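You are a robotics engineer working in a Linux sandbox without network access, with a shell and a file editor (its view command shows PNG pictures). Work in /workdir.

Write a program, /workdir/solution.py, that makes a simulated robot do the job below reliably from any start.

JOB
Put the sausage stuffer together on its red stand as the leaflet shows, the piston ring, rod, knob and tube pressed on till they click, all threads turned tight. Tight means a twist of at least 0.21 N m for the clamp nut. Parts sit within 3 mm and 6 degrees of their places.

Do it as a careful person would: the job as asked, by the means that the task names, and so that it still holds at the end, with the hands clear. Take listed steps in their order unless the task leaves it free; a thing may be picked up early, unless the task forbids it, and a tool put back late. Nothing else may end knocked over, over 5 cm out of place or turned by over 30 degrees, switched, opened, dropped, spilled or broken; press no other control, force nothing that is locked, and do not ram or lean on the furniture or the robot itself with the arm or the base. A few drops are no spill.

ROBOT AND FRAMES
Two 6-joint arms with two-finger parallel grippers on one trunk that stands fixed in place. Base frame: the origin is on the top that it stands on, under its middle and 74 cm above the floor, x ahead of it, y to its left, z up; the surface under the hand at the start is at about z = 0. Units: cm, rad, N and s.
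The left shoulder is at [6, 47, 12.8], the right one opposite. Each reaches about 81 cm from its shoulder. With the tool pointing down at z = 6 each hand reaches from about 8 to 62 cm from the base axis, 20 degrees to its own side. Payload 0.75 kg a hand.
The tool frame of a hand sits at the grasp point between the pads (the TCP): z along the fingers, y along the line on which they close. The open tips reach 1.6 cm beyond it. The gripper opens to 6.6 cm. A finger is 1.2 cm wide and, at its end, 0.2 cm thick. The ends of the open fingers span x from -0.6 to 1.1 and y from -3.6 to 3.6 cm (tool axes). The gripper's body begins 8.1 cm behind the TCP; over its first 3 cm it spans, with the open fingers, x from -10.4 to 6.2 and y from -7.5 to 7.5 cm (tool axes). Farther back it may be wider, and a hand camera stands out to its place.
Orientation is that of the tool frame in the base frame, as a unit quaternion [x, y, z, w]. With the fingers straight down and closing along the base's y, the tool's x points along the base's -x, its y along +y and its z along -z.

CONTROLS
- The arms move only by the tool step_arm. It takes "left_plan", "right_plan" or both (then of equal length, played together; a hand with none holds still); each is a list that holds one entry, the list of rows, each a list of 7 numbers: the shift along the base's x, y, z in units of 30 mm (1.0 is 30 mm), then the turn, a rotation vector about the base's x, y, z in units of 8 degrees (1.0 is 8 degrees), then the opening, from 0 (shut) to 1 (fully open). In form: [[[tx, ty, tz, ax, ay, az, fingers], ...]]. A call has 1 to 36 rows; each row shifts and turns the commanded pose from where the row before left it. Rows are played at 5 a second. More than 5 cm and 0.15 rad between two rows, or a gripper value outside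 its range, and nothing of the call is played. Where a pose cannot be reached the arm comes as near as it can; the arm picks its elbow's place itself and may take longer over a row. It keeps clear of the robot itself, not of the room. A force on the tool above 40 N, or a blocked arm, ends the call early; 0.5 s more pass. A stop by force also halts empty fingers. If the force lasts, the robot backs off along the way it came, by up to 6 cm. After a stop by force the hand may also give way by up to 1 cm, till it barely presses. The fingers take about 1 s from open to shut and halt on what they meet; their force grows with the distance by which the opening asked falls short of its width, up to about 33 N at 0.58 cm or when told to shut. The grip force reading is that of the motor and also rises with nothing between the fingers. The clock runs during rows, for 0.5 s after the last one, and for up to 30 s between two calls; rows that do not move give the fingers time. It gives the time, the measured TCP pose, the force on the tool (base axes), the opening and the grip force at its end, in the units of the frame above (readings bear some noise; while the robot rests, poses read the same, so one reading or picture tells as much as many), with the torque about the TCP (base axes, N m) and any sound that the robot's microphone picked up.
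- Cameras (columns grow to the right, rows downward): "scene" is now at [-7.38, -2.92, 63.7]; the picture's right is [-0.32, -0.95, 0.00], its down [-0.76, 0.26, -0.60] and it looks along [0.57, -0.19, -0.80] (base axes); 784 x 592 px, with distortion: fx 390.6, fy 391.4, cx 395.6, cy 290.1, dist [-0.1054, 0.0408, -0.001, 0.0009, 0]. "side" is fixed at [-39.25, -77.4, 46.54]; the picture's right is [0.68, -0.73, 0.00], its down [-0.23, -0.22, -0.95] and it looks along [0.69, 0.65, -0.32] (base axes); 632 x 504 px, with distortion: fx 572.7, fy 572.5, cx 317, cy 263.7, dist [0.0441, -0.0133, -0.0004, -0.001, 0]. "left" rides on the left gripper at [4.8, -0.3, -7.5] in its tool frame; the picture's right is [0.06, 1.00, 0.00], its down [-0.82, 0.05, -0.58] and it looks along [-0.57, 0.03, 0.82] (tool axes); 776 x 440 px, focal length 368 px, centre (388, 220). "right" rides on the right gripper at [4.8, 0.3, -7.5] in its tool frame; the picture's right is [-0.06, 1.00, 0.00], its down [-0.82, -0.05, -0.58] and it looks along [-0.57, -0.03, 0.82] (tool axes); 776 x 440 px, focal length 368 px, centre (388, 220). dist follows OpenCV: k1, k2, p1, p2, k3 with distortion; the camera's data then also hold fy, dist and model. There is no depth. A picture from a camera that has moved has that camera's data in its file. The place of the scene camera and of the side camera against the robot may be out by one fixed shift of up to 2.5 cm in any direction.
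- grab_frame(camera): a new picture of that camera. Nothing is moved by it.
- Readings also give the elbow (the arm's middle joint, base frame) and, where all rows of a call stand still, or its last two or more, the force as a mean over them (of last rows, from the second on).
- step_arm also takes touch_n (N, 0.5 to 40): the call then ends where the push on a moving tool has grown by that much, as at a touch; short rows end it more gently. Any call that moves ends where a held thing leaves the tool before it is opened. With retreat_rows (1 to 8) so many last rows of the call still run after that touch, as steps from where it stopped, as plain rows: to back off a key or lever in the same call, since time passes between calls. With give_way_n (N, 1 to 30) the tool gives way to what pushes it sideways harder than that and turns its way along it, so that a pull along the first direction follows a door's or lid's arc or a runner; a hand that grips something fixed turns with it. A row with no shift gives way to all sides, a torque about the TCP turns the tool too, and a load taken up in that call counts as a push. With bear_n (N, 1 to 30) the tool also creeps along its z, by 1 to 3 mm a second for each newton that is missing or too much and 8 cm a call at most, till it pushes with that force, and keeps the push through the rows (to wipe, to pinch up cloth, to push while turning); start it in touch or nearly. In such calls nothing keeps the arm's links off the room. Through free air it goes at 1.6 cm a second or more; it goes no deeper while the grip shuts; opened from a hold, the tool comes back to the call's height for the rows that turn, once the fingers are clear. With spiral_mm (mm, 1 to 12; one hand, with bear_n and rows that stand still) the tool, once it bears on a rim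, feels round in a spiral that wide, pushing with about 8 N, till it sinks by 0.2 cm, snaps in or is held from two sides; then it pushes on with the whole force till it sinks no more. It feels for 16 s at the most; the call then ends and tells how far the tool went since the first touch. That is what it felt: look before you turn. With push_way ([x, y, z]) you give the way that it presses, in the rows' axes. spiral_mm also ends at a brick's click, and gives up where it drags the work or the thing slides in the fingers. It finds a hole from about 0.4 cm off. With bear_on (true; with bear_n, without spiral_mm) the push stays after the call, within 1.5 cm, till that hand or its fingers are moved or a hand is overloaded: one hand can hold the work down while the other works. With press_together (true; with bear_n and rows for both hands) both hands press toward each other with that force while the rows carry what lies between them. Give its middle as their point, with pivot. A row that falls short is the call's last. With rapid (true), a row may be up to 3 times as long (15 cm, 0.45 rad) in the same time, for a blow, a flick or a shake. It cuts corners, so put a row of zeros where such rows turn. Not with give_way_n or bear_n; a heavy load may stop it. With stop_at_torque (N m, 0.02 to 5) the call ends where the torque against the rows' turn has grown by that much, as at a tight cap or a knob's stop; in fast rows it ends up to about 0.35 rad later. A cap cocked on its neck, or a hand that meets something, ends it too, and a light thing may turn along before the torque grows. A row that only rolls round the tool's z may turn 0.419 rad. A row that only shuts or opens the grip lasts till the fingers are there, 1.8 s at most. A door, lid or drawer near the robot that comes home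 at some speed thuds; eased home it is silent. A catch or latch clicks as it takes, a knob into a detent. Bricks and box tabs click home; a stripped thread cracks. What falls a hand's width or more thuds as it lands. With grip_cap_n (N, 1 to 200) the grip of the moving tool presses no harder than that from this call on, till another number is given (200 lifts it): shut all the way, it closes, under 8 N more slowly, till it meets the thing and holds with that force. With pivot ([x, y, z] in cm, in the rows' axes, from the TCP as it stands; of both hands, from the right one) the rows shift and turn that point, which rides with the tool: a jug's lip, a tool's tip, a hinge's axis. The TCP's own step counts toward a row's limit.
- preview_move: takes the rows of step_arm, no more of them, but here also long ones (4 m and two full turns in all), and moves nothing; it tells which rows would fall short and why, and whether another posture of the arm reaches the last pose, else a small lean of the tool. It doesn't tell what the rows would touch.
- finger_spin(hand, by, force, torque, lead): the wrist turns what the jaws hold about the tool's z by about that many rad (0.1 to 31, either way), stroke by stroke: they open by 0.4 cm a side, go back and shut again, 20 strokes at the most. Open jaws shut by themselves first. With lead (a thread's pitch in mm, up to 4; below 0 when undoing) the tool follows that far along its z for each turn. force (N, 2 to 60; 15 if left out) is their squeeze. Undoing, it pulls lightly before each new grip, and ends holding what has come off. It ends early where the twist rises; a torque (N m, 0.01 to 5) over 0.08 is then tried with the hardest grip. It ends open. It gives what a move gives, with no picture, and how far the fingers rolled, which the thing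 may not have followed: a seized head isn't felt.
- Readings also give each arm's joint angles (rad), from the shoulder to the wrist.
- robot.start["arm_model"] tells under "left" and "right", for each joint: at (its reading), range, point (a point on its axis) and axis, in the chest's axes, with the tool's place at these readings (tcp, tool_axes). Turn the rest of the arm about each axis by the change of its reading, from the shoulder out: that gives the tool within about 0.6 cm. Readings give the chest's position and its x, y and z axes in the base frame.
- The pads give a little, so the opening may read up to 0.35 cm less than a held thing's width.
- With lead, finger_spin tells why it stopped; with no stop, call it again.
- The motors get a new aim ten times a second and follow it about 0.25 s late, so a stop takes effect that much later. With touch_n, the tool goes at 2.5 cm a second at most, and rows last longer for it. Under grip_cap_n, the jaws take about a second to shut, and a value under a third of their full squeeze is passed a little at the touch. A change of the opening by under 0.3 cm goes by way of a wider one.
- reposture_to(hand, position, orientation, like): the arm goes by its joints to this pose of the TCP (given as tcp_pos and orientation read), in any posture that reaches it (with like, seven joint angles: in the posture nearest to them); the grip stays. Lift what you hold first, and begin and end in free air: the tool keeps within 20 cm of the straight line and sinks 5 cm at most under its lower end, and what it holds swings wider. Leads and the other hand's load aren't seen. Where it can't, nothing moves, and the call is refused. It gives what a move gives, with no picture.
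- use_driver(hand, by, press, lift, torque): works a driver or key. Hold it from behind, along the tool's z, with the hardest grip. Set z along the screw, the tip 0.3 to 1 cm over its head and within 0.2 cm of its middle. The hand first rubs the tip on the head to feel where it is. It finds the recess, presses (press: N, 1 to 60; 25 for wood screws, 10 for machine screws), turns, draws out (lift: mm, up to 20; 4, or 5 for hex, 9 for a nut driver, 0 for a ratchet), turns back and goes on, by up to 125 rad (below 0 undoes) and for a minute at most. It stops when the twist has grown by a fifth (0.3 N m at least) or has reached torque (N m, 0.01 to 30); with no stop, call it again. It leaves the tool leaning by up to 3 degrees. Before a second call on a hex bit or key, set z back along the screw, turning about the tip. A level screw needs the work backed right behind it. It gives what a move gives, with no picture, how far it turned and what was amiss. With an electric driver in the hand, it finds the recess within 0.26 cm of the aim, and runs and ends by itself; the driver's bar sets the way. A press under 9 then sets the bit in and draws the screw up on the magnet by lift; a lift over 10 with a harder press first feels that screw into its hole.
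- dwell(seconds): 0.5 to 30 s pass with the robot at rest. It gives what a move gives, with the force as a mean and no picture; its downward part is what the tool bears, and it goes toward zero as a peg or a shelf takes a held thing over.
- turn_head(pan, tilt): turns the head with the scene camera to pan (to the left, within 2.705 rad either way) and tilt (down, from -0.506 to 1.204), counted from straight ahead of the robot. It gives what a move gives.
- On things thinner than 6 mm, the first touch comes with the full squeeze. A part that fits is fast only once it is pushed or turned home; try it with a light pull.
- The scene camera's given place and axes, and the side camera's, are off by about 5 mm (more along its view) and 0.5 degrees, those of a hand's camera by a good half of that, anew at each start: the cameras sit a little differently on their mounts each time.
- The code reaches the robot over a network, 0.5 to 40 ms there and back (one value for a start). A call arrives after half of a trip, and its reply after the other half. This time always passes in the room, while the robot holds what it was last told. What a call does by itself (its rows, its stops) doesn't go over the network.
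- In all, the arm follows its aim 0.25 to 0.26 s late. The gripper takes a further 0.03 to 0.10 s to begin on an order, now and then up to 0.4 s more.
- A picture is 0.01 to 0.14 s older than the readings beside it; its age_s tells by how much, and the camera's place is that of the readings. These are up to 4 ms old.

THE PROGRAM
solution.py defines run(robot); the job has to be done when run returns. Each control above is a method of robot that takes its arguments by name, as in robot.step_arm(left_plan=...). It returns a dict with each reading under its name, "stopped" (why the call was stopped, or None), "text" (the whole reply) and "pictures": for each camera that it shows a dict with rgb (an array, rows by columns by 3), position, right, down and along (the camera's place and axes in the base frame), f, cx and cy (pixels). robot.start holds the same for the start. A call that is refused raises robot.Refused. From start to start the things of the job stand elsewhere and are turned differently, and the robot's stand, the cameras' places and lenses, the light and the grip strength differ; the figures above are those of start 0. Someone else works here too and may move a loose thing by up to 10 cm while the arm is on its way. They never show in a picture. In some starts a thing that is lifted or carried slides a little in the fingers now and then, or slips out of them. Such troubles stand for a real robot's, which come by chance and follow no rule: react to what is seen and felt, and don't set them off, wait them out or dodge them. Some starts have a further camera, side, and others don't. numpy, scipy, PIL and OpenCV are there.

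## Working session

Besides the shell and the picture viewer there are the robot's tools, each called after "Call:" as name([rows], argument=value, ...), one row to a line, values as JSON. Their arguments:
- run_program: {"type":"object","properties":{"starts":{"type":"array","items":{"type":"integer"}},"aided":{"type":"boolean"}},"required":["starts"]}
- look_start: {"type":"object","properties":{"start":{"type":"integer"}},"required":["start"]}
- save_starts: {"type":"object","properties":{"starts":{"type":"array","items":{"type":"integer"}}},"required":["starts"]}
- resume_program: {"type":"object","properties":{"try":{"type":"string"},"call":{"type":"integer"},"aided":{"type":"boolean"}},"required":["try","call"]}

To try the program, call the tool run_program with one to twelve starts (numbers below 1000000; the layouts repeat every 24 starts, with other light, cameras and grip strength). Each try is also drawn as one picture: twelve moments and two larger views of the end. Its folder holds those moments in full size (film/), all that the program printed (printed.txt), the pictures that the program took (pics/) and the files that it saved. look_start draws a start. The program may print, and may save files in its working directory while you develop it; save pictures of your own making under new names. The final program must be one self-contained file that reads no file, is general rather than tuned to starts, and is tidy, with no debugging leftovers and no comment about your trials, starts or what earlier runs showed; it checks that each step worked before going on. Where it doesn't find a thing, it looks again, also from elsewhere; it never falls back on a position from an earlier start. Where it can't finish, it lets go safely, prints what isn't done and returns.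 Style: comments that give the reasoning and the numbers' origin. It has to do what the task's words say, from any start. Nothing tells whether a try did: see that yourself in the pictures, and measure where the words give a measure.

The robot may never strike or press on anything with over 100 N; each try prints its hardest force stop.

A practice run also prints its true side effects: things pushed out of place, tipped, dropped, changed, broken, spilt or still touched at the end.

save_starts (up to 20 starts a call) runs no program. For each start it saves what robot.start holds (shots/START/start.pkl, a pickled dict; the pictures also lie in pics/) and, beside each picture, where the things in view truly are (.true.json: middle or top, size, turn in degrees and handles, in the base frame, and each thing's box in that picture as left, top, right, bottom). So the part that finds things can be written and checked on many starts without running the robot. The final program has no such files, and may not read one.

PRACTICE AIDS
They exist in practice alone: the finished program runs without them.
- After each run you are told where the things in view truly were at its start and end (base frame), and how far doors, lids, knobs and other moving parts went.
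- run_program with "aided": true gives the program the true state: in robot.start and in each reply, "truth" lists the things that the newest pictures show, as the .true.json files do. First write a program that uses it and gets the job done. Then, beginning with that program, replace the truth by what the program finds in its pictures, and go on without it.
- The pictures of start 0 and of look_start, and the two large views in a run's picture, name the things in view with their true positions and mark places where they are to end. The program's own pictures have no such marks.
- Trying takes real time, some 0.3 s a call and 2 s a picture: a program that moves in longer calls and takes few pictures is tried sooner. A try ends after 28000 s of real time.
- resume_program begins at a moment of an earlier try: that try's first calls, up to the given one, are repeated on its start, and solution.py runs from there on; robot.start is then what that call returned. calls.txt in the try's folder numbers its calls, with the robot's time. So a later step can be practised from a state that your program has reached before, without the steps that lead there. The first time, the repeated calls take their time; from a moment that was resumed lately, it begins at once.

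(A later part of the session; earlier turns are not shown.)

```bash
cd /workdir; cat src/f_arm.py src/e_room.py
```

```text
# ---------------------------------------------------------------- moving

class Stuck(Exception):
    """An attempt that can't be finished."""


class Dropped(Stuck):
    """The part has left the fingers."""


class BadGrip(Stuck):
    """The part can't be fitted the way it is held."""


class Arm:
    """One arm, commanded in true poses.

    Friction and sag make each joint stop short of its aim, so the aim is set ahead of the
    wanted angle. What this model misses is followed, from move to move, by a Kalman filter.
    """

    # In rad, from the gap between aim and reading: friction, its growth with the load, and the sag.
    FRICTION = np.array([2, 9.5, 8.5, 3, 5, 4]) * 1e-3
    FRICTION_BY_LOAD = np.array([0, 3.7, 0, 0, 0, 0]) * 1e-3
    SAG_BY_LOAD = np.array([0, -8, -3.7, 0, 0, 0]) * 1e-3
    SCATTER = 0.003
    OPEN = 6.6

    def __init__(self, robot, side, room):
        self.robot, self.side, self.room = robot, side, room
        self.model = Kinematics(robot.start["arm_model"][side], np.array(robot.start["chest position"]))
        self.opening = self.OPEN  # as asked; `width` is as read
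        self.way = np.zeros(6)  # the direction in which each joint last moved
        self.heard = ""  # all sounds since this was last cleared
        self.read(robot.start)
        self.start_over()
        self.mount = inv(self.read_pose) @ Picture(robot.start["pictures"][side]).camera
        self.calibration = self.table = None

    def start_over(self):
        """The robot has taken the measured pose as its command, with the sag made up for."""
        sag = self.SAG_BY_LOAD * self.model.load(self.q)
        self.aim, self.miss_doubt = self.q.copy(), spread(0.2, 0.4)
        self.miss = -np.linalg.solve(self.to_joints(self.q), sag)

    def read(self, reply):
        """Take the joint angles (good to 0.5 mrad) sharpened by the TCP's reading (0.1 mm, 1 mrad)."""
        self.reply, self.width = reply, reply[self.side + "_gripper_width"]
        self.force, self.twist = np.array(reply[self.side + "_force"]), reply[self.side + "_ft_torque"][2]
        *axis, w = reply[self.side + "_orientation"]
        self.read_pose = pose(reply[self.side + "_tcp_pos"], rot(unit(np.array(axis)) * 2 * np.arctan2(norm(axis), w)))
        q = np.array(reply[self.side + "_joint angles"])[JOINTS]
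        T, J = self.model.jacobian(q)
        weighted = J.T / np.repeat([0.012, 0.001], 3) ** 2
        self.q = q + np.linalg.solve(weighted @ J + np.eye(6) / 0.0005 ** 2, weighted @ twist_to(self.read_pose, T))

    @property
    def pose(self):
        return self.model.true(self.q)

    def frame(self):
        return self.robot.grab_frame(camera=self.side)["pictures"][self.side]

    def look(self):
        mount = self.calibration.mount
        picture = Picture(self.frame(), self.pose @ mount, mount, self.width)
        picture.table = self.table
        return picture

    def play(self, twists, **options):
        """Play twists of the commanded pose as rows. False if the stop that was asked for came."""
        rows = [[*(t[:3] / 3), *(np.degrees(t[3:]) / 8), self.opening / self.OPEN] for t in twists]
        for first in range(0, len(rows), 36):
            try:
                self.read(self.robot.step_arm(**{self.side + "_plan": [rows[first:first + 36]]}, **options))
            except self.robot.Refused as refusal:
                raise Stuck(f"a move was refused: {refusal}") from None
            why, self.heard = self.reply["stopped"], self.heard + str(self.reply.get("heard", ""))
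            if why or "commanded pose is now" in self.reply["text"]:
                self.start_over()
            if "out of reach" in self.reply["text"]:  # the rest of the rows weren't played
                self.way, self.miss_doubt = np.zeros(6), spread(0.2, 0.4)
                self.aim = self.ahead(self.q, self.way)
                raise Stuck("the arm fell short of a pose")
            if (why and "left the tool" in why) or (self.opening == 0 and self.width < 0.3):
                raise Dropped("there is nothing between the fingers")
            if why and ("passed its limit" in why or not options):
                raise Stuck("the arm ran into something")
            if why:
                return False
        return True

    def send(self, aims):
        """Go through joint aims, one to a row where a row's limits (5 cm, 0.15 rad) allow."""
        twists, last = [], self.model.forward(self.aim)[0]
        for aim in aims:
            T = self.model.forward(aim)[0]
            step = twist_to(T, last)
            n = int(max(norm(step[:3]) / 4.9, norm(step[3:]) / 0.147)) + 1
            twists += [step / n] * n
            last, self.aim = T, aim
        self.play(twists)

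    def to_joints(self, q):
        """Matrix from `miss` (a shift along the base's axes, a turn about the tool's) to joint angles."""
        T, J = self.model.jacobian(q)
        G = inv(J)
        return np.c_[G[:, :3], G[:, 3:] @ T[:3, :3]]

    def ahead(self, q, way):
        """The aim at which joints that move in these directions come to rest at q."""
        load = self.model.load(q)
        friction = self.FRICTION + self.FRICTION_BY_LOAD * np.abs(load)
        return q + way * friction + self.SAG_BY_LOAD * load + self.to_joints(q) @ self.miss

    def learn(self, moved, travel):
        """Update `miss` from the joints that have just moved freely. It drifts by about
        3 mrad a joint for each radian of travel."""
        G = self.to_joints(self.q)
        self.miss_doubt += inv(G) @ np.diag(0.003 ** 2 * (travel + 0.05)) @ inv(G).T
        H, error = G[moved], np.clip(self.aim - self.ahead(self.q, self.way), -0.015, 0.015)[moved]
        gain = self.miss_doubt @ H.T @ inv(H @ self.miss_doubt @ H.T + self.SCATTER ** 2 * np.eye(len(H)))
        self.miss += gain @ error
        self.miss_doubt -= gain @ H @ self.miss_doubt

    def follow(self, path, pace, free=True):
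        """Go through joint vectors at `pace` cm a row. `free`: nothing is touched on the way."""
        aims, aim, first, wanted, run = [], self.aim, self.q, self.q, np.zeros(6)
        for start, end in zip([self.q, *path], path):
            move = self.model.jacobian((start + end) / 2)[1] @ (end - start)
            n = int(max(norm(move[:3]) / pace, norm(move[3:]) / min(0.13, 0.06 * pace))) + 1
            for q in np.linspace(start, end, n + 1)[1:]:
                # A joint is thrown into reverse only for more than an encoder's step.
                step = q - wanted
                moves = (step * self.way > 0) | (np.abs(step) > 0.0015)
                run = np.where(moves, step + run * (run * step > 0), run)
                self.way, wanted = np.where(moves, np.sign(step), self.way), np.where(moves, q, wanted)
                aim = np.where(moves, self.ahead(q, self.way), aim)
                aims.append(aim)
        self.send(aims)
        if free:
            self.learn(np.abs(run) > 0.012, np.abs(self.q - first))

    def move(self, goal, pace=1.5, free=True, partly=False):
        """Go along the straight line to a pose, or with `partly` as far as it is in reach."""
        start, path = self.pose, [self.q]
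        move = twist_to(goal, start)
        n = int(max(norm(move[:3]) / pace, norm(move[3:]) / 0.1)) + 1
        while len(path) <= n and (q := self.model.solve(nudge(start, move * len(path) / n), path[-1])) is not None:
            path.append(q)
        if len(path) <= n and not partly:
            raise Stuck("a pose is out of reach")
        self.follow(path[1:], 1.01 * pace, free)

    def withdraw(self, shift):
        self.move(pose(shift) @ self.pose, 0.9, partly=True)

    def settle(self, goal, way, tolerance, point=(0, 0, 0)):
        """Come to `goal` ready to go on along `way`, with the tool's `point` within the tolerance
        of that line and 2 mm along it. Joints stick and then jump, so a correction takes a
        run-up of 12 mrad, and each move still scatters by 0.6 mm: it is repeated till one is good."""
        self.move(goal)
        q, miss = self.model.solve(goal, self.q), self.miss.copy()
        if q is None:
            raise Stuck("a pose is out of reach")
        rate = np.linalg.solve(self.model.jacobian(q)[1], np.r_[way, 0, 0, 0])
        for _ in range(10):
            error = put(goal, point) - put(self.pose, point)
            if norm(np.cross(error, way)) < tolerance and abs(error @ way) < 0.2:
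                break
            if norm((self.miss - miss)[:3]) > 0.7:  # the model is never that far out
                self.miss = miss
                raise Stuck("something is in the hand's way")
            self.way = np.where(rate > 0, 1, -1)
            back = self.ahead(q - self.way * np.maximum(0.4 * np.abs(rate), 0.012), -self.way)
            self.send([back, back, self.ahead(q, self.way), self.ahead(q, self.way)])
            self.learn(self.way != 0, np.zeros(6))

    def grip(self, opening):
        """Move the fingers. The aim goes to the middle of the joints' friction first, so that
        the arm neither presses nor creeps when it is shaken."""
        self.opening, self.way = float(np.clip(opening, 0, self.OPEN)), np.zeros(6)
        self.send([self.ahead(self.q, self.way)] * 2)

    def roll(self, angle, step, **options):
        """Turn the last joint alone, by `step` rad a row."""
        axis = self.model.forward(self.aim)[0][:3, :3] @ rot(-self.miss[3:]) @ UP
        self.aim = self.aim + angle * np.eye(6)[5]
        self.miss[3:] = rot(-angle * UP) @ self.miss[3:]
        n = int(abs(angle) / step) + 1
        return self.play([np.r_[0, 0, 0, axis * angle / n]] * n, **options)

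    def column(self, q):
        """Postures straight above this one, every 3 cm, as far as the arm reaches."""
        nodes, T = [q], self.model.true(q)
        while len(nodes) < 10 and (q := self.model.solve(shifted(z=3 * len(nodes)) @ T, q)) is not None:
            nodes.append(q)
        return nodes

    def route(self, ups, downs, free):
        """The shortest way up one column, across by free postures and down the other (A*).
        Across, the joints move evenly, if need be by way of postures scattered round the columns."""
        def length(a, b):
            return norm((b - a) * [40, 40, 30, 10, 15, 5], axis=-1)  # cm that a radian moves the hand

        dice = np.random.default_rng(0)
        vias = [q for q in dice.choice(ups + downs, 400) + dice.normal(0, 0.3, (400, 6)) if self.model.allows(q)]
        nodes = np.array(downs + ups + vias)
        toll = np.r_[3 * np.arange(len(downs)), 3 * np.arange(len(ups)), [12] * len(vias)]
        todo, rest = {k for k, q in enumerate(nodes) if free(q)}, length(nodes, downs[0])
        queue = [(toll[k] + rest[k], toll[k], [k]) for k in sorted(todo) if 0 <= k - len(downs) < len(ups)]
        heapq.heapify(queue)
        rest[:len(downs)] = 0
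        for _ in range(4000 if min(todo, default=np.inf) < len(downs) else 0):
            if not queue:
                break
            _, cost, way = heapq.heappop(queue)
            a, b = nodes[way[-2:][0]], nodes[way[-1]]
            if way[-1] not in todo or not all(map(free, np.linspace(a, b, int(length(a, b) / 1.5) + 2))):
                continue
            if way[-1] < len(downs):
                # Doubled corners give the lagging arm time to reach them.
                return ups[1:way[0] - len(downs)] + list(np.repeat(nodes[way], 2, axis=0)) + downs[:way[-1]][::-1]
            todo.remove(way[-1])
            costs = cost + length(b, nodes) + toll
            for k in todo:
                heapq.heappush(queue, (costs[k] + rest[k], costs[k], way + [k]))
        return None

    def travel(self, q_goal, loads=(np.zeros((0, 3)),), opening=None):
        """Go by a clear way, with the first of `loads` (points in the tool frame) for which there
        is one. On the move the arm strays by up to 1 cm, so narrow ways are taken slowly, and a
        narrow end from rest."""
        def gap(q):
            return self.room.arm_gap(self.model, q, points, ["clutter"])

        def free(q):
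            return gap(q) > margin and put(self.model.true(q), points)[:, 2].min() > CLUTTER_TOP + margin

        if q_goal is None:
            raise Stuck("a pose is out of reach")
        for load, margin in itertools.product(loads, (1.5, 1.0, 0.5)):
            points = np.vstack([hand_points(max(self.width, opening or 0)), load])
            if path := self.route(self.column(self.q), self.column(q_goal), free):
                break
        else:
            raise Stuck("there is no clear way for the arm")
        end = []
        while gap(path[-1]) <= margin:
            end.insert(0, path.pop())
        self.opening = opening or self.opening
        self.follow(path, margin * (1.7 if len(load) else 2.3))
        if end:
            self.settle(self.model.true(path[-1]), -UP, 0.15)
            self.follow(end, 1.0)


# ---------------------------------------------------------------- keeping clear

def box_points(low, high):
    """Points on a box's faces, close enough that a tie rod can't pass far between them."""
    points = grid(*(np.linspace(a, b, int((b - a) / 1.2) + 2) for a, b in zip(low, high)))
    return points[(np.isclose(points, low) | np.isclose(points, high)).any(1)]


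# The gripper behind its fingers, in the tool frame, as measured with the other hand's camera:
# rail, its tapered plate, motor, the unused camera with its strut, the hand camera, the wrist.
HAND_BODY = np.vstack([box_points(*box) for box in [
    ((-2.4, -7.5, -10.7), (2.4, 7.5, -8.1)),
    *[((0.15 * y - 3.5, -y, -10.7), (3.5 - 0.15 * y, y, -10.3)) for y in (1, 2.5, 3.5, 5)],
    ((-2.5, -1.8, -14), (2.5, 1.8, -10.7)), ((-10.4, -2.1, -14.5), (-5, 2.1, -10.2)),
    ((-5, -1, -13), (-2.5, 1, -10.5)), ((3.5, -1.2, -9.5), (6.2, 1.2, -6.8)),
    ((-2.7, -2.7, -20), (2.7, 2.7, -14))]])
# One finger in slices: z, its reach along x, and along y beyond half the opening.
FINGER = np.vstack([grid(np.linspace(x0, x1, 5), np.linspace(y0, y1, 3), [z]) for z, x0, x1, y0, y1 in [
    (1.6, -0.3, 0.85, 0, 0.2), (0.6, -0.6, 1.1, 0.1, 0.55), (-0.5, -0.95, 1.3, 0.2, 1.0),
    (-2, -1.5, 1.7, 0.35, 1.6), (-3.5, -2.0, 2.3, 0.5, 2.3), (-5, -2.6, 3.0, 0.6, 2.8),
    (-6.5, -2.6, 3.0, 0.3, 2.8), (-8, -2, 2, 0.3, 2.8)]])
# The forearm's underside, as (along it from the wrist, sideways, down): motors, then the tube.
FOREARM = [grid(np.arange(-2, 12, 1.2), span(4.4, 1.1), [2.3]), grid(np.arange(11.5, 28, 1.2), span(2.2, 1.1), [1.7])]
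TIP = 1.6  # the fingertips' reach beyond the TCP
CLUTTER_TOP = 4  # the height of the rack and of the other kit's parts


def hand_points(opening):
    finger = FINGER + [0, opening / 2, 0]
    return np.vstack([HAND_BODY, finger, finger * [1, -1, 1]])


def part_points(kind):
    return np.vstack([s.edges(100 * np.ones(3))[0][::3] for s in SOLIDS[kind]])


def part_posts(kind, T):
    """Upright cylinders (x, y, radius, top) that enclose a part."""
    points = put(T, part_points(kind))
    if kind == "yoke":
        spine, radius = put(T, grid(span(5.6, 1.4), [0], [0])), 2.15
    elif abs(T[2, 2]) < 0.9:
        spine = put(T, np.linspace(0, 2, 8)[:, None] * middle_of(kind)[:3, 3])
        radius = SOLIDS[kind][0].outline[:, 0].max()
    else:
        spine, radius = T[None, :3, 3], norm(points[:, :2] - T[:2, 3], axis=1).max()
    return [(x, y, radius, points[:, 2].max()) for x, y, _ in spine]


class Room:
    """What the arms must keep clear of: upright cylinders by name, and the leaning leaflet."""

    LEAFLET_LEAN, LEAFLET_TOP = 0.58, 26.5  # cm back for each cm up, and its height

    def __init__(self):
        self.leaflet_foot = np.inf
        # The head's pole, and each arm's base plate, the zone that the robot keeps out of, and its shoulder.
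        self.posts = {"robot": [(0, 0, 5.5, 10), (-2, 0, 4, 70)]
                      + [(6, y, r, top) for y in (-47, 47) for r, top in ((11, 2.5), (10.5, 9), (6.8, 18))]}

    def add_stand(self, T):
        posts = [(0, 0, 3.6, 6.4), (-4.2, 0, 1.55, 4.55), (-5.6, 0, 1.1, 4.1)]
        posts += [(x, y, 1.9, 0.9) for x in span(3.4, 3.4) for y in span(6, 3)]
        ties = [(0, y, 0.4, TIE_ROD_TOP) for y in (-TIE_ROD_Y, TIE_ROD_Y)]
        for name, local in ("stand", posts), ("tie rods", ties):
            self.posts[name] = [(*put(T, [x, y, 0])[:2], r, top) for x, y, r, top in local]

    def gap(self, points, without=()):
        """The least distance from the points to anything but the table and the named things."""
        posts = np.array([p for name, group in self.posts.items() if name not in without for p in group])
        low, high = points.min(0) - 5, points.max(0) + 5
        posts = posts[(posts[:, 3] > low[2]) & ((posts[:, :2] + posts[:, 2:3] > low[:2])
                                                & (posts[:, :2] - posts[:, 2:3] < high[:2])).all(1)]
        x, y, z = points.T[:, :, None]
        to_posts = np.maximum(np.hypot(x - posts[:, 0], y - posts[:, 1]) - posts[:, 2], z - posts[:, 3])
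        before = (self.leaflet_foot + self.LEAFLET_LEAN * z - x) / np.hypot(1, self.LEAFLET_LEAN)
        return min(to_posts.min(initial=5), np.maximum(before, z - self.LEAFLET_TOP).min())

    def arm_gap(self, kinematics, q, points, without=()):
        """The same for an arm: its forearm, and `points` that ride with its tool."""
        T, axes, joints = kinematics.forward(kinematics.bent(q))
        forearm = np.vstack([joints[4] + local @ [-axes[3], side, np.cross(side, axes[3])]
                             for local, side in zip(FOREARM, (axes[4], axes[2]))])
        return min(self.gap(put(T, points), without), self.gap(forearm, without),
                   put(T, HAND_BODY)[:, 2].min())


def downward(heading, lean=0.0):
    """Tool pose with the fingers down. Its camera looks along `heading` (degrees from x),
    and the fingers lean that way by `lean`, about the line on which they close."""
    return turned(z=heading) @ turned(y=180 - lean)
```

```bash
cd /workdir; sed -n 1,380p src/g_job.py
```

```text
# ---------------------------------------------------------------- the job

# How far along the stand's axis (for the tube, the spout's) a part's underside is when it is home.
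SEATS = {"seal": 4.6, "piston": 5.1, "ring": 6.0, "rod": 6.9, "barrel": 5.1, "yoke": 17.6,
         "bush": 17.66, "nut": 18.8, "knob": 20.73, "tube": 5.35}
CLICKING = "ring", "rod", "knob", "tube"

# Where a part can be held: the height on its axis that goes between the pads (0.5 cm from
# the fingertips), its width there, and the opening on the way down.
GRIPS = {
    "seal": [(0.65, 5.98, 6.6)],
    "piston": [(2.6, 2.22, 4.2), (0.45, 5.22, 6.6)],
    "ring": [(0.8, 5.17, 6.6)],
    "rod": [(9.5, 1.2, 3.6)],
    "barrel": [(9.5, 6.0, 6.6)],
    "yoke": [(0.85, 3.9, 5.6)],
    "bush": [(1.8, 3.0, 4.6)],
    "nut": [(1.15, 2.88, 4.4)],
    "knob": [(2.15, 4.35, 6.0)],
    "tube": [(1.0, 3.05, 4.8), (5, 1.7, 3.2), (8, 1.6, 3.2)],
}
# The leans of the fingers against a part's axis (degrees) at which it can be put in: best,
# least and most. The rings go in with the hand upright between the tie rods; the barrel
# must leave its lower end in view; the tube goes on from the side, below the yoke.
LEANS = dict.fromkeys(GRIPS, (0, -50, 50)) | {
    "seal": (0, -5, 5), "ring": (0, -5, 5), "barrel": (20, 15, 60), "tube": (-55, -70, -50)}

# A part that slips goes down by up to 3 cm at once. Only these are long enough to stay held.
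SLIP = {"rod": 3, "barrel": 3}

# Views of the stand for calibration, chosen so that every joint takes several angles:
# heading (from the direction in which the arm reaches), lean, sideways lean, TCP height.
STAND_VIEWS = [(0, 0, 0, 28), (0, 15, 0, 36), (0, 25, 0, 27), (0, 10, -25, 27), (-60, 10, 0, 27),
               (-100, -10, 0, 27), (-50, 0, 25, 27), (50, 15, 0, 27), (100, -10, 0, 27), (60, 0, -25, 27)]
# One picture shows some 25 cm of the table, so these cover what the arm reaches: the middle
# first, then the fringe, where a dropped part may roll.
TABLE_SPOTS = [(22, -40), (42, -42), (44, -4), (20, -4), (8, -24), (52, -24), (34, -56), (28, 16)]

# The least share of a part's outline that has to lie on edges for it to count as seen.
# The clear barrel gives 0.55, the others 0.6 to 1, and an empty place up to 0.4.
SEEN = 0.47
# The twist to read at a tight nut is the 0.21 N m asked for and up to 0.1 of friction in the
# wrist. More is tried for, but the fingers slip at 0.35 to 0.6, by the strength of the grip.
ENOUGH_TWIST, TWIST = 0.33, 0.4
THREAD, PITCH = 0.75, 0.125  # how far above its seat a nut meets the thread, and the thread's pitch
ROUND_NUT = 4.6  # the opening at which turning fingers clear both the nut and the bush by 0.9 cm


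def bearing(way):
    return np.degrees(np.arctan2(way[1], way[0]))


def kind_of(name):
    return name.split()[0]


def lean_of(held):
    return np.degrees(np.arctan2(-held[0, 2], -held[2, 2]))


def grasps(kind):
    """The ways to hold a part, the handiest first, as (cost, its pose in the tool frame, grip).
    Parts go to the pads' middle, 0.3 cm off the tool's axis; nuts go on the axis."""
    (best, least, most), ways = LEANS[kind], []
    pad, body = shifted(0 if kind == "nut" else 0.3, 0, TIP - 0.5), part_points(kind)
    for (k, grip), lean in itertools.product(enumerate(GRIPS[kind]), range(-135, 136, 5)):
        x, y, z = put(pad @ inv(shifted(z=grip[0]) @ downward(90, lean)), body).T
        if z.min() < -7 or (kind != "yoke" and (np.abs(y) > grip[2] / 2)[(z < TIP) & (np.abs(x) < 1.5)].any()):
            continue  # the part would meet the palm, or a wider stretch of it the fingers
        beyond = max(least - lean, lean - most, 0)
        cost = 0.2 * k + (2.5 + 0.01 * beyond if beyond else 0.04 * abs(lean - best))
        ways += [(cost, pad @ inv(shifted(z=grip[0]) @ downward(heading, lean)), grip)
                 for heading in range(0, 360, 180 if kind == "yoke" else 15)]
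    return sorted(ways, key=lambda way: way[0])


class Job:
    def __init__(self, robot):
        self.robot, self.room = robot, Room()
        self.arm = Arm(robot, "right", self.room)
        self.home = self.arm.q
        self.parts = {}  # name -> pose, loose or fitted, but not while held
        self.last_seen = {}  # name -> place, of parts that have gone from there
        self.pictures = []  # of the table, before anything is moved
        # The part in the hand: (name, pose in the tool frame), that pose as it was gripped,
        # the pictures of it since, and the opening that frees it.
        self.held, self.gripped, self.views, self.opening = None, None, [], None
        self.wants_regrip = False
        self.clicked, self.disturbed = set(), set()  # names; a disturbed part can lie in any way
        self.failed_grasps = []  # tool poses, since the last one that worked

    @property
    def stand(self):
        return self.arm.calibration.stand

    def note(self, name, T):
        """Record where a part is, or with None that it isn't where it was."""
        if name in self.parts:
            self.last_seen[name] = self.parts.pop(name)[:2, 3]
        self.room.posts.pop(name, None)
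        if T is not None:
            self.parts[name], self.room.posts[name] = T, part_posts(kind_of(name), T)

    def bodies(self, but=()):
        bodies = {name: (SOLIDS[kind_of(name)], T) for name, T in self.parts.items()}
        bodies["stand"] = SOLIDS["stand"], self.stand
        if self.held:
            bodies[self.held[0]] = SOLIDS[kind_of(self.held[0])], self.arm.pose @ self.held[1]
        return [body for name, body in bodies.items() if name not in but]

    # ------------------------------------------------------------ looking round

    def view_of(self, point, turn, height):
        """Tool pose at this height from which `point` shows above the fingers in the picture."""
        camera = turn @ self.arm.mount
        ray = camera[:3, :3] @ [0, -0.2, 1]
        return shifted(*(point - ray * (point[2] - height - camera[2, 3]) / ray[2] - camera[:3, 3])) @ turn

    def overhead(self, point, turn):
        """A picture of `point` from well above, the camera turned by `turn` degrees from the
        arm's way. It comes in a list, which is empty if the arm can't get there."""
        arm = self.arm
        heading = bearing(point - arm.model.points[0]) + turn
        for lean, height in itertools.product((0, 15, 30, 45), (20, 26, 32)):
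            q = arm.model.solve(self.view_of(point, downward(heading, lean), height))
            if q is not None and self.room.arm_gap(arm.model, q, hand_points(arm.OPEN)) > 2:
                arm.travel(q, opening=arm.OPEN)
                return [arm.look()]
        return []

    def spot_from_head(self):
        """The head camera's picture and the stand's rough pose in it; the head turns if need be."""
        for pan in None, -0.6, 0, -0.3:
            if pan is not None:
                self.robot.turn_head(pan=pan, tilt=0.85)
            scene = Picture(self.robot.grab_frame(camera="scene")["pictures"]["scene"])
            scene.table = table_hue([scene])
            if (stand := find_stand(scene)) is not None:
                return scene, stand
        raise Stuck("the stand is nowhere to be seen")

    def calibrate(self):
        arm, frames, readings = self.arm, [], []
        scene, stand = self.spot_from_head()
        # The stand is known to 3 cm so far and the tall loose parts not at all: stay above them.
        self.room.posts["unknown"] = [(*stand[:2, 3], 40, TIE_ROD_TOP)]
        for heading, lean, sideways, height in STAND_VIEWS:
            turn = downward(bearing(stand[:3, 3] - arm.model.points[0]) + heading, lean) @ turned(x=-sideways)
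            q = arm.model.solve(self.view_of(put(stand, 6 * UP), turn, height))
            if q is not None:
                arm.travel(q, opening=arm.OPEN)
                frames.append(arm.frame())
                readings.append(arm.q)
        arm.calibration = Calibration(arm.model, measure_mount(frames, arm.mount, arm.width), stand, [3, 3, 0.2])
        mount = arm.calibration.mount
        pictures = [Picture(f, arm.calibration.camera(q), mount, arm.width) for f, q in zip(frames, readings)]
        arm.table = table_hue(pictures)
        for picture in pictures:
            picture.table = arm.table
        if arm.calibration.begin(pictures, readings) < 0.55:  # a right fit confirms about 0.8
            raise Stuck("the arm could not be calibrated on the stand")
        self.room.add_stand(self.stand)
        T = fit([scene], SOLIDS["stand"], spot_stand(scene, self.stand), spread(1.5, 0.5), (), (6, 4, 3, 2, 2))[0]
        scene.camera = self.stand @ inv(T) @ scene.camera
        self.pictures = [*pictures, scene]

    def free_cells(self):
        """Cells in which a loose part can lie: not in the robot, the stand, another part or the leaflet."""
        free = CELLS[:, 0] < self.room.leaflet_foot
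        for name, posts in self.room.posts.items():
            if name not in ("clutter", "unknown", "hunted"):
                for x, y, radius, _ in posts:
                    free &= np.hypot(CELLS[:, 0] - x, CELLS[:, 1] - y) > radius - 0.5
        return free

    def accept(self, name, found, merit):
        """Note the best of these candidates for a part, if it has more than this merit. Right ones
        have 0.43 and more and wrong ones up to 0.33; steel and clear plastic get 0.6 of that."""
        merit *= 0.6 if name in ("rod", "barrel") else 1
        self.note(name, max([(merit, None), *found], key=lambda candidate: candidate[0])[1])
        return name in self.parts

    def hunt(self, name):
        """Find a part that isn't where it was: round there, on the stand if it can have fallen
        on that, then all over the table. A plain rest on the table is the likelier, and the more
        pictures show nothing better, the fainter a likeness is followed up."""
        kind, pictures, seat = kind_of(name), [], self.place(name)[:3, 3]
        spots = [np.r_[spot, 0] for spot in [self.last_seen.get(name), *TABLE_SPOTS] if spot is not None]
        if norm((spots[0] - seat)[:2]) < 12:
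            spots.insert(1, seat)
        self.room.posts["hunted"] = [(*spots[0][:2], 13, 2 * middle_of(kind)[2, 3]), (*seat[:2], 8, seat[2] + 5)]
        anyhow = name in self.disturbed
        self.disturbed.add(name)
        rests = resting(kind) + laid_out(kind) * (kind in ("seal", "ring", "rod")) if anyhow else laid_out(kind)
        on_stand = put(self.stand, grid(span(5, 0.8), span(8, 0.8), seat[2] + np.arange(0, 5, 0.8)))
        for spot in spots:
            new = [picture for turn in (0, 70, -70) for picture in self.overhead(spot, turn)]
            if not new:
                continue
            pictures += new
            found = search(pictures, kind, rests, self.free_cells(), self.bodies())
            if anyhow and not self.accept(name, found, 0.55):
                places = np.vstack([on_stand, grid(spot[0] + span(16, 0.8), spot[1] + span(16, 0.8), [0.7, 1.5, 2.5, 3.5])])
                found += search_askew(new, kind, places[places[:, 0] < self.room.leaflet_foot], self.bodies())
            if self.accept(name, found, max(0.5 - 0.025 * len(pictures), 0.38)):
                del self.room.posts["hunted"]
                return
        raise Stuck(f"the {name} is nowhere to be seen")

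    def survey(self):
        """Find the leaflet's foot, the parts (the plainest first), and what else covers the table."""
        def bare_table():
            like, weight = plan_view(self.pictures, "table", 0)
            return (like * (weight > 0)).max(0) > 0.3, weight.sum(0) > 0.2

        behind = bare_table()[0][:, np.abs(CELLS_Y - self.stand[1, 3]) < 14].mean(1) < 0.3
        self.room.leaflet_foot = min(CELLS_X[behind & (CELLS_X > self.stand[0, 3] + 7)], default=np.inf) - 0.6
        for spot in TABLE_SPOTS[:4]:
            self.pictures += self.overhead(np.r_[spot, 0], 0)
        names = "barrel", "yoke", "tube", "seal", "ring", "rod", "piston", "knob", "bush", "nut 1", "nut 2"
        for name in [name for name in names if name not in self.parts]:
            kind = kind_of(name)
            self.accept(name, search(self.pictures, kind, laid_out(kind), self.free_cells(), self.bodies()), 0.38)
        for name in [name for name in names if name not in self.parts]:
            self.hunt(name)
        bare, seen = bare_table()
        free = cv2.erode(self.free_cells().reshape(bare.shape).astype(np.uint8), np.ones((7, 7), np.uint8))
        self.room.posts["clutter"] = [(CELLS_X[2 * i], CELLS_Y[2 * j], 0.3, CLUTTER_TOP)
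                                      for i, j in np.argwhere(((free > 0) & ~bare & seen)[::2, ::2])]
        self.pictures = []
        del self.room.posts["unknown"]

    # ------------------------------------------------------------ picking

    def rise(self, name, tool):
        """How far above this tool pose the fingertips are well clear of the part."""
        return 2.5 + self.room.posts[name][0][3] - put(tool, TIP * UP)[2]

    def plan_grasp(self, name):
        """The best way to hold a part where it lies: handy, and well clear of everything."""
        arm, kind, best = self.arm, kind_of(name), (np.inf,)
        poses = [self.parts[name]]
        if kind in SYMMETRIC and abs(poses[0][2, 2]) < 0.5:  # lying, so either end can be its top
            poses.append(poses[0] @ middle_of(kind) @ turned(y=180) @ inv(middle_of(kind)))
        on_rack = put(poses[0], part_points(kind))[:, 2].min() > 0.5
        for (cost, held, grip), T in itertools.product(grasps(kind), poses):
            tool, points = T @ inv(held), hand_points(grip[2])
            sunk = max(-put(tool, points)[:, 2].min(), 0)  # a part that lies low is gripped that much higher
            tool = shifted(z=sunk) @ tool
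            cost += 2 * abs(tool[2, 1]) + 3 * sunk + 2 * sum(
                norm(twist_to(tool, failed) / [2, 2, 2, 0.5, 0.5, 0.5]) < 1 for failed in self.failed_grasps)
            if cost >= best[0] or abs(tool[2, 1]) > 0.3 or sunk > 0.55:
                continue
            q = arm.model.solve(tool)
            clear = max(self.rise(name, tool) + 1, CLUTTER_TOP + 3)
            if q is None or arm.model.solve(shifted(z=clear) @ tool, q) is None:
                continue
            gap = self.room.arm_gap(arm.model, q, points, (name, "clutter"))
            soft = gap if on_rack else self.room.arm_gap(arm.model, q, points, (name,))
            cost += 3 * max(0, 1.5 - gap) ** 2 + 0.7 * np.clip(0.8 - soft, 0, 1.5) + 0.1 * abs(q[5])
            # The fingertips may have to be close, as when a ring lies loose on the piston.
            if cost < best[0] and self.room.arm_gap(arm.model, q, points[points[:, 2] < 1], (name, "clutter")) > 0.3:
                best = cost, T, inv(tool) @ T, grip
        if len(best) == 1:
            self.note(name, None)  # it may have been seen wrongly
            raise Stuck(f"the {name} can't be reached")
        return best[1:]

    def sight_loose(self, name, guess):
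        """A last look at a part before it is gripped: as it was thought to rest, or else tipped.
        One picture overstates an error in depth about twofold, so half of that is taken back."""
        picture = self.arm.look()
        for tilt, least in (0.3, SEEN), (5, SEEN + 0.15):
            T, share = seek(picture, SOLIDS[kind_of(name)], guess, spread([0.45, 0.45, 0.2], [tilt, tilt, 3]), self.bodies())
            if share > least:
                ray = (T - picture.camera)[:3, 3]
                return pose(0.5 * ray * (guess - T)[2, 3] / ray[2]) @ T
        raise Stuck(f"the {name} has been moved")

    def pick(self, name, lift=2.5):
        arm = self.arm
        T, held, (z, width, opening) = self.plan_grasp(name)
        self.failed_grasps.append(T @ inv(held))
        rise = self.rise(name, T @ inv(held))
        arm.travel(arm.model.solve(shifted(z=rise) @ T @ inv(held)), opening=opening)
        # Till it is in the hand, any mishap means that the part has to be looked for again.
        self.note(name, None)
        T = self.sight_loose(name, T)
        self.disturbed.add(name)
        for _ in range(3):  # a joint that sticks can take the descent too far off for a low rim
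            arm.settle(shifted(z=rise - 2) @ T @ inv(held), -UP, 0.12)
            arm.move(T @ inv(held), 0.6)
            if norm(twist_to(T @ inv(held), arm.pose)[:3]) < 0.25:
                break
        arm.grip(0)
        if abs(arm.width - width + 0.15) > 0.45:  # the pads give by about 0.15 cm
            arm.grip(opening)
            raise Stuck(f"the {name} could not be gripped")
        held = inv(arm.pose) @ T
        held[1, 3] -= put(held, z * UP)[1]  # the jaws centre it
        self.held, self.gripped, self.views, self.opening = (name, held), held, [], opening
        self.failed_grasps = []
        arm.withdraw(lift * UP)

    def plan_rest(self):
        """A free place on the table for the held part, from which it can be picked up as needed:
        the tube lying, the others as upright as the hand allows, their top towards the arm."""
        arm, held, kind = self.arm, self.steered, kind_of(self.held[0])
        points, body, shoulder = hand_points(self.opening), part_points(kind), arm.model.points[0]
        spots = grid(np.arange(12, 46, 2), np.arange(-42, 6, 2), [0])
        spots = spots[np.argsort(np.abs(norm(spots - shoulder, axis=1) - 42))]  # the handiest reach
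        rests = laid_out(kind) * (kind == "tube") + [turned(y=tilt) for tilt in range(0, 130, 10)]
        for rest, margin in itertools.product(rests, (4, 2.5, 1.5)):
            rest = min((rest @ turned(z=spin) for spin in range(0, 360, 3)), key=lambda R: (R @ inv(held))[2, 2])
            rest = shifted(z=-put(rest, np.vstack([body, put(inv(held), points[len(HAND_BODY):])]))[:, 2].min()) @ rest
            room = min(margin, put(rest @ inv(held), HAND_BODY)[:, 2].min() - 0.2)
            if room < 0.5:
                continue
            for spot, turn in itertools.product(spots, (180, 135, 225, 90, 270, 0)):
                T = shifted(*spot) @ turned(z=bearing(spot - shoulder) + turn) @ rest
                if self.room.gap(put(T, body)) < 0.5 * margin + 1:
                    continue
                low, high = (arm.model.solve(shifted(z=z) @ T @ inv(held)) for z in (0, 4))
                if low is not None and high is not None and self.room.arm_gap(arm.model, low, points) > room:
                    return T
        return None

    def lay_down(self):
        """Put the held part on the table, if the way it is held allows that."""
        name, arm, T = self.held[0], self.arm, self.plan_rest()
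        if T is not None:
            self.carry_to(shifted(z=4) @ T)
            self.measure_held(arm.look())
            arm.move(T @ inv(self.steered), 0.6, free=False)
            arm.grip(self.opening)
            self.held = None
            self.note(name, T)
            arm.withdraw(self.rise(name, arm.pose) * UP)
            if name != "tube" and T[2, 2] < 0.99:  # it has toppled, one way or the other
                self.note(name, None)

    # ------------------------------------------------------------ steering a held part

    @property
    def steered(self):
        """The held part's pose in the tool frame. A ring that has tipped between the pads is taken
        as level: it rights itself as it lands, while a leaning hand would meet the tie rods."""
        name, held = self.held
        if name not in ("seal", "ring"):
            return held
        middle = pose((held @ middle_of(name))[:3, 3])
        return middle @ turned(y=-lean_of(held)) @ inv(middle) @ held

    def measure_held(self, picture):
        """Measure how the part lies in the fingers. It stays put in the pictures while what is
        behind it changes, so all of them are fitted together. Only if that clearly fails is it
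        taken to have slid or slipped, or else to have tipped about the line between the pads."""
        (name, held), tool = self.held, self.arm.pose
        solids, others = SOLIDS[kind_of(name)], self.bodies([name])
        # A short part's tilt hardly shows; it is known better from how it stood on the table.
        tilt = 1 if name in ("rod", "barrel", "yoke", "tube") else 0.15

        def doubt(shift, turn):
            A = carry(put(tool, TIP * UP), (tool @ held)[:3, 3])
            return A @ spread(shift, turn, tool) @ A.T

        def sought(tip, down):
            wide = doubt([0.35, 0.06, 0.45], [tilt, tip, 1.5]) + spread([0, 0, 0.3 * down], 0)
            return seek(picture, solids, shifted(z=-0.8 * down) @ tool @ held, wide, others)

        for view in self.views:
            view.camera = picture.camera
        self.views.append(picture)
        T = fit(self.views, solids, tool @ self.gripped, doubt([0.12, 0.05, 0.15], [tilt, tilt, 1]),
                others, (10, 6, 4, 3, 2, 2), tool @ held)[0]
        share = picture.evidence(solids, T, others, 2)[2]
        slid = max((sought(tilt, down) for down in {0, SLIP.get(name, 0)}), key=lambda found: found[1])
        for loose, better in slid, sought(8, 0):
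            # A long part's sides match wherever it is along them, so its slip shows less.
            if better > share + (0.06 if name in SLIP else 0.14):
```

```bash
cd /workdir; sed -n 380,740p src/g_job.py; cat src/h_run.py
```

```text
            if better > share + (0.06 if name in SLIP else 0.14):
                T, share, self.gripped, self.views = loose, better, inv(tool) @ loose, [picture]
        self.held = name, inv(tool) @ T

    def sight_stand(self, picture):
        """The shift from where the model has the stand to where this picture shows it."""
        doubt = self.arm.calibration.play(self.arm.q, self.stand[:3, 3], 0.001)
        T = fit([picture], SOLIDS["stand"], self.stand, doubt, self.bodies(["stand"]), (6, 4, 3, 2, 2))[0]
        return T @ inv(self.stand)

    def room_at(self, goal, hover):
        """The hand's gap when the part is at its goal, and the joints there. There is none if the
        part leans too far in the fingers, or the arm doesn't reach from `hover` cm before the goal.
        The fingertips are meant to be close."""
        arm, points, (name, held) = self.arm, hand_points(self.opening), self.held
        _, least, most = LEANS[kind_of(name)]
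        q = arm.model.solve(goal @ inv(self.steered)) if least - 10 < lean_of(held) < most + 10 else None
        if q is None or arm.model.solve(goal @ shifted(z=hover) @ inv(self.steered), q) is None:
            return -np.inf, None
        between_fingers = [] if name == "tube" else ["rod", "barrel"]
        return self.room.arm_gap(arm.model, q, points[points[:, 2] < -2], ["clutter", *between_fingers]), q

    def carry_to(self, T):
        """Carry the held part to T, with room below for it to slip wherever the reach allows."""
        name, held = self.held
        body, slip = part_points(kind_of(name)), SLIP.get(name, 0)
        loads = [put(held, np.vstack([body, body - down * UP])) for down in (slip, slip / 2)] if slip else []
        self.arm.travel(self.arm.model.solve(T @ inv(self.steered)), [*loads, put(held, body)])

    def bring(self, target, hover, release=None):
        """Carry the held part to `hover` cm before its target, turned about its axis so that the
        hand has most room there. Returns the target so turned."""
        name, best = self.held[0], (np.inf, None)
        self.measure_held(self.arm.look())
        if release and release < self.arm.width:
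            raise BadGrip(f"the {name} is held by its wide end")
        self.opening = release or self.opening
        for turn in (0, 180) if name == "yoke" else range(0, 360, 3):
            place = target @ turned(z=turn)
            gap, q = self.room_at(place, hover + 1)
            if gap > 0.3:
                cost = max(0, 1.5 - gap) ** 2 + 0.1 * abs(q[5]) + 2 * (place @ inv(self.steered))[2, 2]
                best = min(best, (cost, place), key=lambda option: option[0])
        if best[1] is None:
            raise BadGrip(f"the {name} needs another grip")
        self.carry_to(best[1] @ shifted(z=hover))
        self.arm.heard = ""
        return best[1]

    def observe(self, place, onto=None):
        """Measure the held part, the stand, and the loose part that it goes `onto`, from here.
        Returns the goal to steer the part to."""
        picture = self.arm.look()
        self.measure_held(picture)
        if onto and self.check(onto, picture):
            place[:2, 3] = self.parts[onto][:2, 3]
        if self.room_at(place, 0)[0] < 0.05:
            raise Stuck(f"the {self.held[0]} has shifted in the fingers")
        return self.sight_stand(picture) @ place

    def height(self, goal):
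        return (inv(goal) @ self.arm.pose @ self.steered)[2, 3]

    def lower(self, goal, height, pace=0.4):
        """Aim the part at this height before its goal. Returns the height that it comes to."""
        self.arm.move(goal @ shifted(z=height) @ inv(self.steered), pace, free=False)
        return self.height(goal)

    def line_up(self, goal, height):
        held = self.steered
        self.arm.settle(goal @ shifted(z=height) @ inv(held), -goal[:3, 2], 0.055, held[:3, 3])

    def rub(self, goal, height):
        """Bear on a rim and circle. Friction holds the part back, so its circle is a small one."""
        k = np.arange(17)
        circle = 0.3 * np.sin(k * np.pi / 16) * np.array([np.cos(0.9 * k), np.sin(0.9 * k)])
        path = [self.arm.model.solve(goal @ shifted(x, y, height) @ inv(self.steered), self.arm.q) for x, y in circle.T]
        self.arm.follow([q for q in path if q is not None], 1.5, free=False)
        return self.height(goal)

    def enter(self, place, gate, onto=None, tries=12):
        """Get the part past a rim that it meets `gate` cm before its place. If it lands on the
        rim, rub it about; then lift it, measure again and try ever farther to the sides.
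        A loose part that it goes `onto` would be dragged by rubbing. The piston is measured each
        time; the rod's end is half hidden by now, so only when it may have been pushed aside."""
        passed = max(gate - 0.52, 0.33)  # a snap fit begins to bind at 0.2
        for k in range(tries):
            aside = 0.035 * np.sqrt(max(k - 1, 0)) * np.array([np.cos(2.4 * k), np.sin(2.4 * k)])
            goal = self.observe(place, onto if onto == "piston" or k % 3 == 2 else None) @ shifted(*aside)
            self.line_up(goal, gate + 0.4)
            height = self.lower(goal, gate - 0.85)
            if height > passed and not onto:
                height = self.rub(goal, gate - 0.85)
            if height < passed or "snap" in self.arm.heard:
                return goal
            self.lower(goal, gate + 1)
        raise BadGrip(f"the {self.held[0]} doesn't go in")

    def seat(self, goal):
        """Set the part down on its seat, with a push of about 5 N, and of 10 if it stays short."""
        if self.lower(goal, -0.3) > 0.2 and self.lower(goal, -0.7) > 0.4:
            raise BadGrip(f"the {self.held[0]} doesn't go home")

    def press(self, goal):
        """Push the part home till it clicks, with 30 N at the most. The arm gives 10 to 20 N
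        for each cm of overtravel."""
        arm = self.arm
        for depth in np.arange(0.2, 2.1, 0.3):
            if "snap" in arm.heard or arm.force @ goal[:3, 2] > 30:
                break
            self.lower(goal, -depth)
        if "snap" not in arm.heard:
            self.lower(goal, 2.5)
            raise Stuck(f"the {self.held[0]} doesn't click")
        self.clicked.add(self.held[0])

    def let_go(self, T, back=4, way=UP):
        """Leave the part at T, draw back and check it. Returns the picture."""
        arm, name = self.arm, self.held[0]
        arm.grip(self.opening)
        self.held = None
        self.note(name, T)
        arm.withdraw(back * way)
        try:
            return self.confirm(name)
        except Stuck:
            self.note(name, None)
            raise

    def confirm(self, name, doubt=0.15):
        """A picture that shows a fitted part in its place: from here, or else from above."""
        for turn in None, 0, 70, -70:
            for picture in [self.arm.look()] if turn is None else self.overhead(self.parts[name][:3, 3], turn):
                if self.check(name, picture, doubt):
                    return picture
        raise Stuck(f"the {name} isn't in its place")

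    def check(self, name, picture, doubt=0.15):
        """Whether the picture shows a fitted part in its place. Its record is set right."""
        fix = self.sight_stand(picture)
        T, share = seek(picture, SOLIDS[kind_of(name)], fix @ self.parts[name],
                        spread([doubt, doubt, 0.05], 0.3), self.bodies([name]))
        if share > SEEN:
            self.note(name, inv(fix) @ T)
        return share > SEEN

    # ------------------------------------------------------------ the leaflet's steps
    # A gate is the height above its seat at which a part meets a rim, and follows from the outlines.

    def place(self, name, over=None):
        """Where a part belongs on the stand, or at that height in line with the part `over`."""
        side = {"nut 1": -1, "nut 2": 1}.get(name, 0)
        axis = {"tube": SPOUT, "yoke": turned(z=90)}.get(name, shifted(y=side * TIE_ROD_Y))
        T = self.stand @ axis @ shifted(z=SEATS[kind_of(name)])
        if over:
            T[:2, 3] = self.parts[over][:2, 3]
        return T

    def is_home(self, name):
        """Whether a part that had to be looked for has turned up in its place."""
        T = inv(self.place(name)) @ self.parts[name]
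        square = T[2, 2] > 0.99 and (name != "yoke" or abs(T[0, 0]) > 0.99)
        down = -0.3 < T[2, 3] < 0.3 + THREAD * (kind_of(name) == "nut")
        return square and down and norm(T[:2, 3]) < 0.7 and (name in self.clicked or name not in CLICKING)

    def fit_seal(self):
        """The cup has no room for fingers beside the seal, so it is let in from the rim."""
        place = self.bring(self.place("seal"), 4.5)
        goal = self.observe(place)
        self.line_up(goal, 2.2)
        self.lower(goal, 1.75)
        self.let_go(place)

    def fit_piston(self):
        place = self.bring(self.place("piston"), 4, 3.4)
        goal = self.observe(place)
        self.line_up(goal, 0.6)
        self.seat(goal)
        self.let_go(place)

    def fit_ring(self):
        """A landing on the rim tips it between the pads, so each try gets a fresh grip."""
        place = self.bring(self.place("ring", "piston"), 4, 5.6)
        self.press(self.enter(place, 0.76, "piston", tries=1))
        self.check("piston", self.let_go(place))

    def fit_rod(self):
        place = self.bring(self.place("rod", "piston"), 5.5, 3)
        goal = self.enter(place, 1.55, "piston")
        self.lower(goal, 0)
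        self.press(goal)
        self.let_go(place)

    def centre_piston(self):
        """The barrel has 1 mm of play round the piston and 2.5 mm in the cup, so the piston has
        to be in the cup's middle. The rod serves as a handle to set it there."""
        for tries_left in range(4, -1, -1):
            self.confirm("piston", doubt=0.3)
            for name in "ring", "rod":
                self.note(name, self.place(name, "piston"))
            if norm(twist_to(self.stand, self.parts["piston"])[:2]) < 0.15 or not tries_left:
                return
            try:
                self.pick("rod", 0.4)
                goal = self.observe(self.place("rod"))
                self.line_up(goal, 0.4)
                self.seat(goal)
            finally:
                if self.held:
                    self.note("piston", self.place("piston"))
                    self.let_go(self.place("rod"))

    def fit_barrel(self):
        """A landing on the ring drags the piston aside, so it isn't tried for long."""
        place = self.bring(self.place("barrel", "piston"), 18.5)
        goal = self.observe(place)
        self.lower(goal, 12, 1.5)
        self.arm.move(goal @ shifted(z=3.5) @ inv(self.steered))
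        self.seat(self.enter(place, 1.6, "piston", tries=2))
        self.let_go(place, 9)

    def fit_yoke(self):
        """It passes the push rod, the tie rods' ends, and the shoulders below their threads."""
        place = self.bring(self.place("yoke"), 6.2, 5)
        goal = self.observe(place)
        self.line_up(goal, 4.7)
        self.lower(goal, 3.8)
        self.enter(place, 3.16)
        self.seat(self.enter(place, 1.2))
        self.check("rod", self.let_go(place, 6))

    def fit_bush(self):
        """It goes over the rod first, and then takes the rod along to the yoke's hole."""
        place = self.bring(self.place("bush", "rod"), 6.2, 4)
        self.lower(self.enter(place, 4.2, "rod"), 1.9)
        place = pose(self.place("bush", "yoke")[:3, 3], place[:3, :3])
        self.seat(self.enter(place, 1.14))
        self.check("rod", self.let_go(place, 5))

    def fit_nut(self):
        """It slips over the tie rod's end and comes to rest where the thread begins."""
        place = self.bring(self.place(self.held[0]), 4.5, 3.8)
        self.lower(self.enter(place, 1.96), THREAD)
        self.let_go(place @ shifted(z=THREAD))

    def fit_knob(self):
        place = self.bring(self.place("knob", "bush"), 4, 5.4)
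        self.press(self.enter(place, 1.17, "rod"))
        self.let_go(place)

    def fit_tube(self):
        place = self.bring(self.place("tube"), 3.2)
        self.press(self.enter(place, 1.2))
        self.let_go(place, 5, -self.arm.pose[:3, 2])

    def mount(self, name):
        if self.held and self.wants_regrip:
            self.lay_down()
        if not self.held:
            if name not in self.parts:
                self.hunt(name)
            if self.is_home(name):
                return
            if name == "barrel":
                self.centre_piston()
            if name == "knob":  # tightening has shifted the yoke, and the bush and the rod with it
                self.confirm("bush")
            self.pick(name, 5 if name == "rod" else 2.5)  # the rod stands deep in its block
        getattr(self, "fit_" + kind_of(name))()

    # ------------------------------------------------------------ the nuts' threads

    def upright(self, nut, wrist):
        """Joints for the upright hand round a nut at this point, with the last joint at `wrist`."""
        q = self.arm.model.solve(shifted(*nut) @ shifted(z=0.6 + TIP) @ downward(0))
        if q is None:
            raise Stuck("a nut is out of reach")
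        return np.r_[q[:5], wrist]

    def sight_nut(self, name):
        """Look at a nut from above. Returns the point to steer to, and its height above its seat."""
        arm = self.arm
        arm.grip(ROUND_NUT)
        arm.travel(self.upright(self.parts[name][:3, 3] + 3 * UP, arm.q[5]))
        picture = arm.look()
        fix = self.sight_stand(picture)
        T, share = seek(picture, SOLIDS["nut"], fix @ self.parts[name], spread([0.05, 0.05, 0.3], 0.2), self.bodies([name]))
        if share < SEEN:
            raise Stuck(f"{name} isn't on its tie rod")
        self.note(name, inv(fix) @ T)
        return T[:3, 3], self.parts[name][2, 3] - SEATS["nut"]

    def stroke(self, nut, angle, step, torque):
        """Wind the open hand back, grip the nut and turn it. False if the twist ended the stroke.
        Slipping fingers push the hand aside and rolling lets it creep, so it is centred twice."""
        arm = self.arm

        def centre():
            arm.settle(arm.model.true(self.upright(nut + 0.15 * UP, arm.q[5])), -UP, 0.2)

        arm.grip(ROUND_NUT)
        centre()
        arm.grip(ROUND_NUT)
        arm.roll(2.8 - angle - arm.aim[5], 0.4)  # the wrist ends at 3.1 rad
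        centre()
        arm.grip(0)
        if not 2.5 < arm.width < 3.1:
            raise Stuck("the fingers missed a nut")
        arm.move(shifted(z=-0.15) @ arm.pose, free=False)
        return arm.roll(angle, step, stop_at_torque=torque)

    def run_down(self, name):
        """Spin a nut down till it is just above the yoke, so that the yoke stays level."""
        nut, height = self.sight_nut(name)
        advance = PITCH * 5.6 / (2 * np.pi)
        for k in range(round((min(height, 0.8) - 0.15) / advance)):
            if not self.stroke(nut - k * advance * UP, 5.6, 0.4, 0.15):
                break
        if self.sight_nut(name)[1] > 0.55:
            raise Stuck(f"{name} hasn't gone down its thread")

    def tighten(self, name):
        """Turn a nut till the twist rises, and on in small steps till it is enough."""
        arm, nut, twist = self.arm, self.sight_nut(name)[0], 0
        for _ in range(8):
            if twist < ENOUGH_TWIST and not self.stroke(nut, 4, 0.12, 0.3):
                for _ in range(6):
                    if twist < TWIST:
                        arm.roll(0.035, 0.04)
                        twist = max(twist, arm.twist)
        if self.sight_nut(name)[1] > 0.5 or twist < ENOUGH_TWIST:
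            raise Stuck(f"{name} doesn't come tight")

    # ------------------------------------------------------------ mishaps

    def leave(self):
        """Put down what is held, and take the open hand back to where it began."""
        if self.held:
            self.lay_down()
        self.arm.travel(self.home, opening=self.arm.OPEN)
        self.held = None

    def attempt(self, step, *args):
        """Try a step till it works. A part that keeps failing gets a fresh grip."""
        for k in range(10):
            try:
                getattr(self, step)(*args)
                return True
            except Stuck as trouble:
                print(f"{' '.join((step, *args))}: {trouble}")
                self.wants_regrip = isinstance(trouble, BadGrip) or k % 2 == 1
                if isinstance(trouble, Dropped):
                    if self.held:
                        self.last_seen[self.held[0]] = (self.arm.pose @ self.held[1])[:2, 3]
                    self.held, self.arm.opening = None, self.opening
        return False


# One nut alone only rocks the yoke on the barrel, so the first to be tightened is taken twice.
STEPS = [("calibrate",), ("survey",),
         *[("mount", name) for name in ("seal", "piston", "ring", "rod", "barrel", "yoke", "bush")],
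         *[(step, name) for name in ("nut 1", "nut 2") for step in ("mount", "run_down")],
         *[("tighten", name) for name in ("nut 2", "nut 1", "nut 2")],
         ("mount", "knob"), ("mount", "tube")]


def run(robot):
    job = Job(robot)
    left = list(itertools.dropwhile(lambda step: job.attempt(*step), STEPS))
    if not job.attempt("leave"):
        left.append(("leave",))
    print("Not done: " + ", ".join(map(" ".join, left)) if left else "The stuffer is together.")
```

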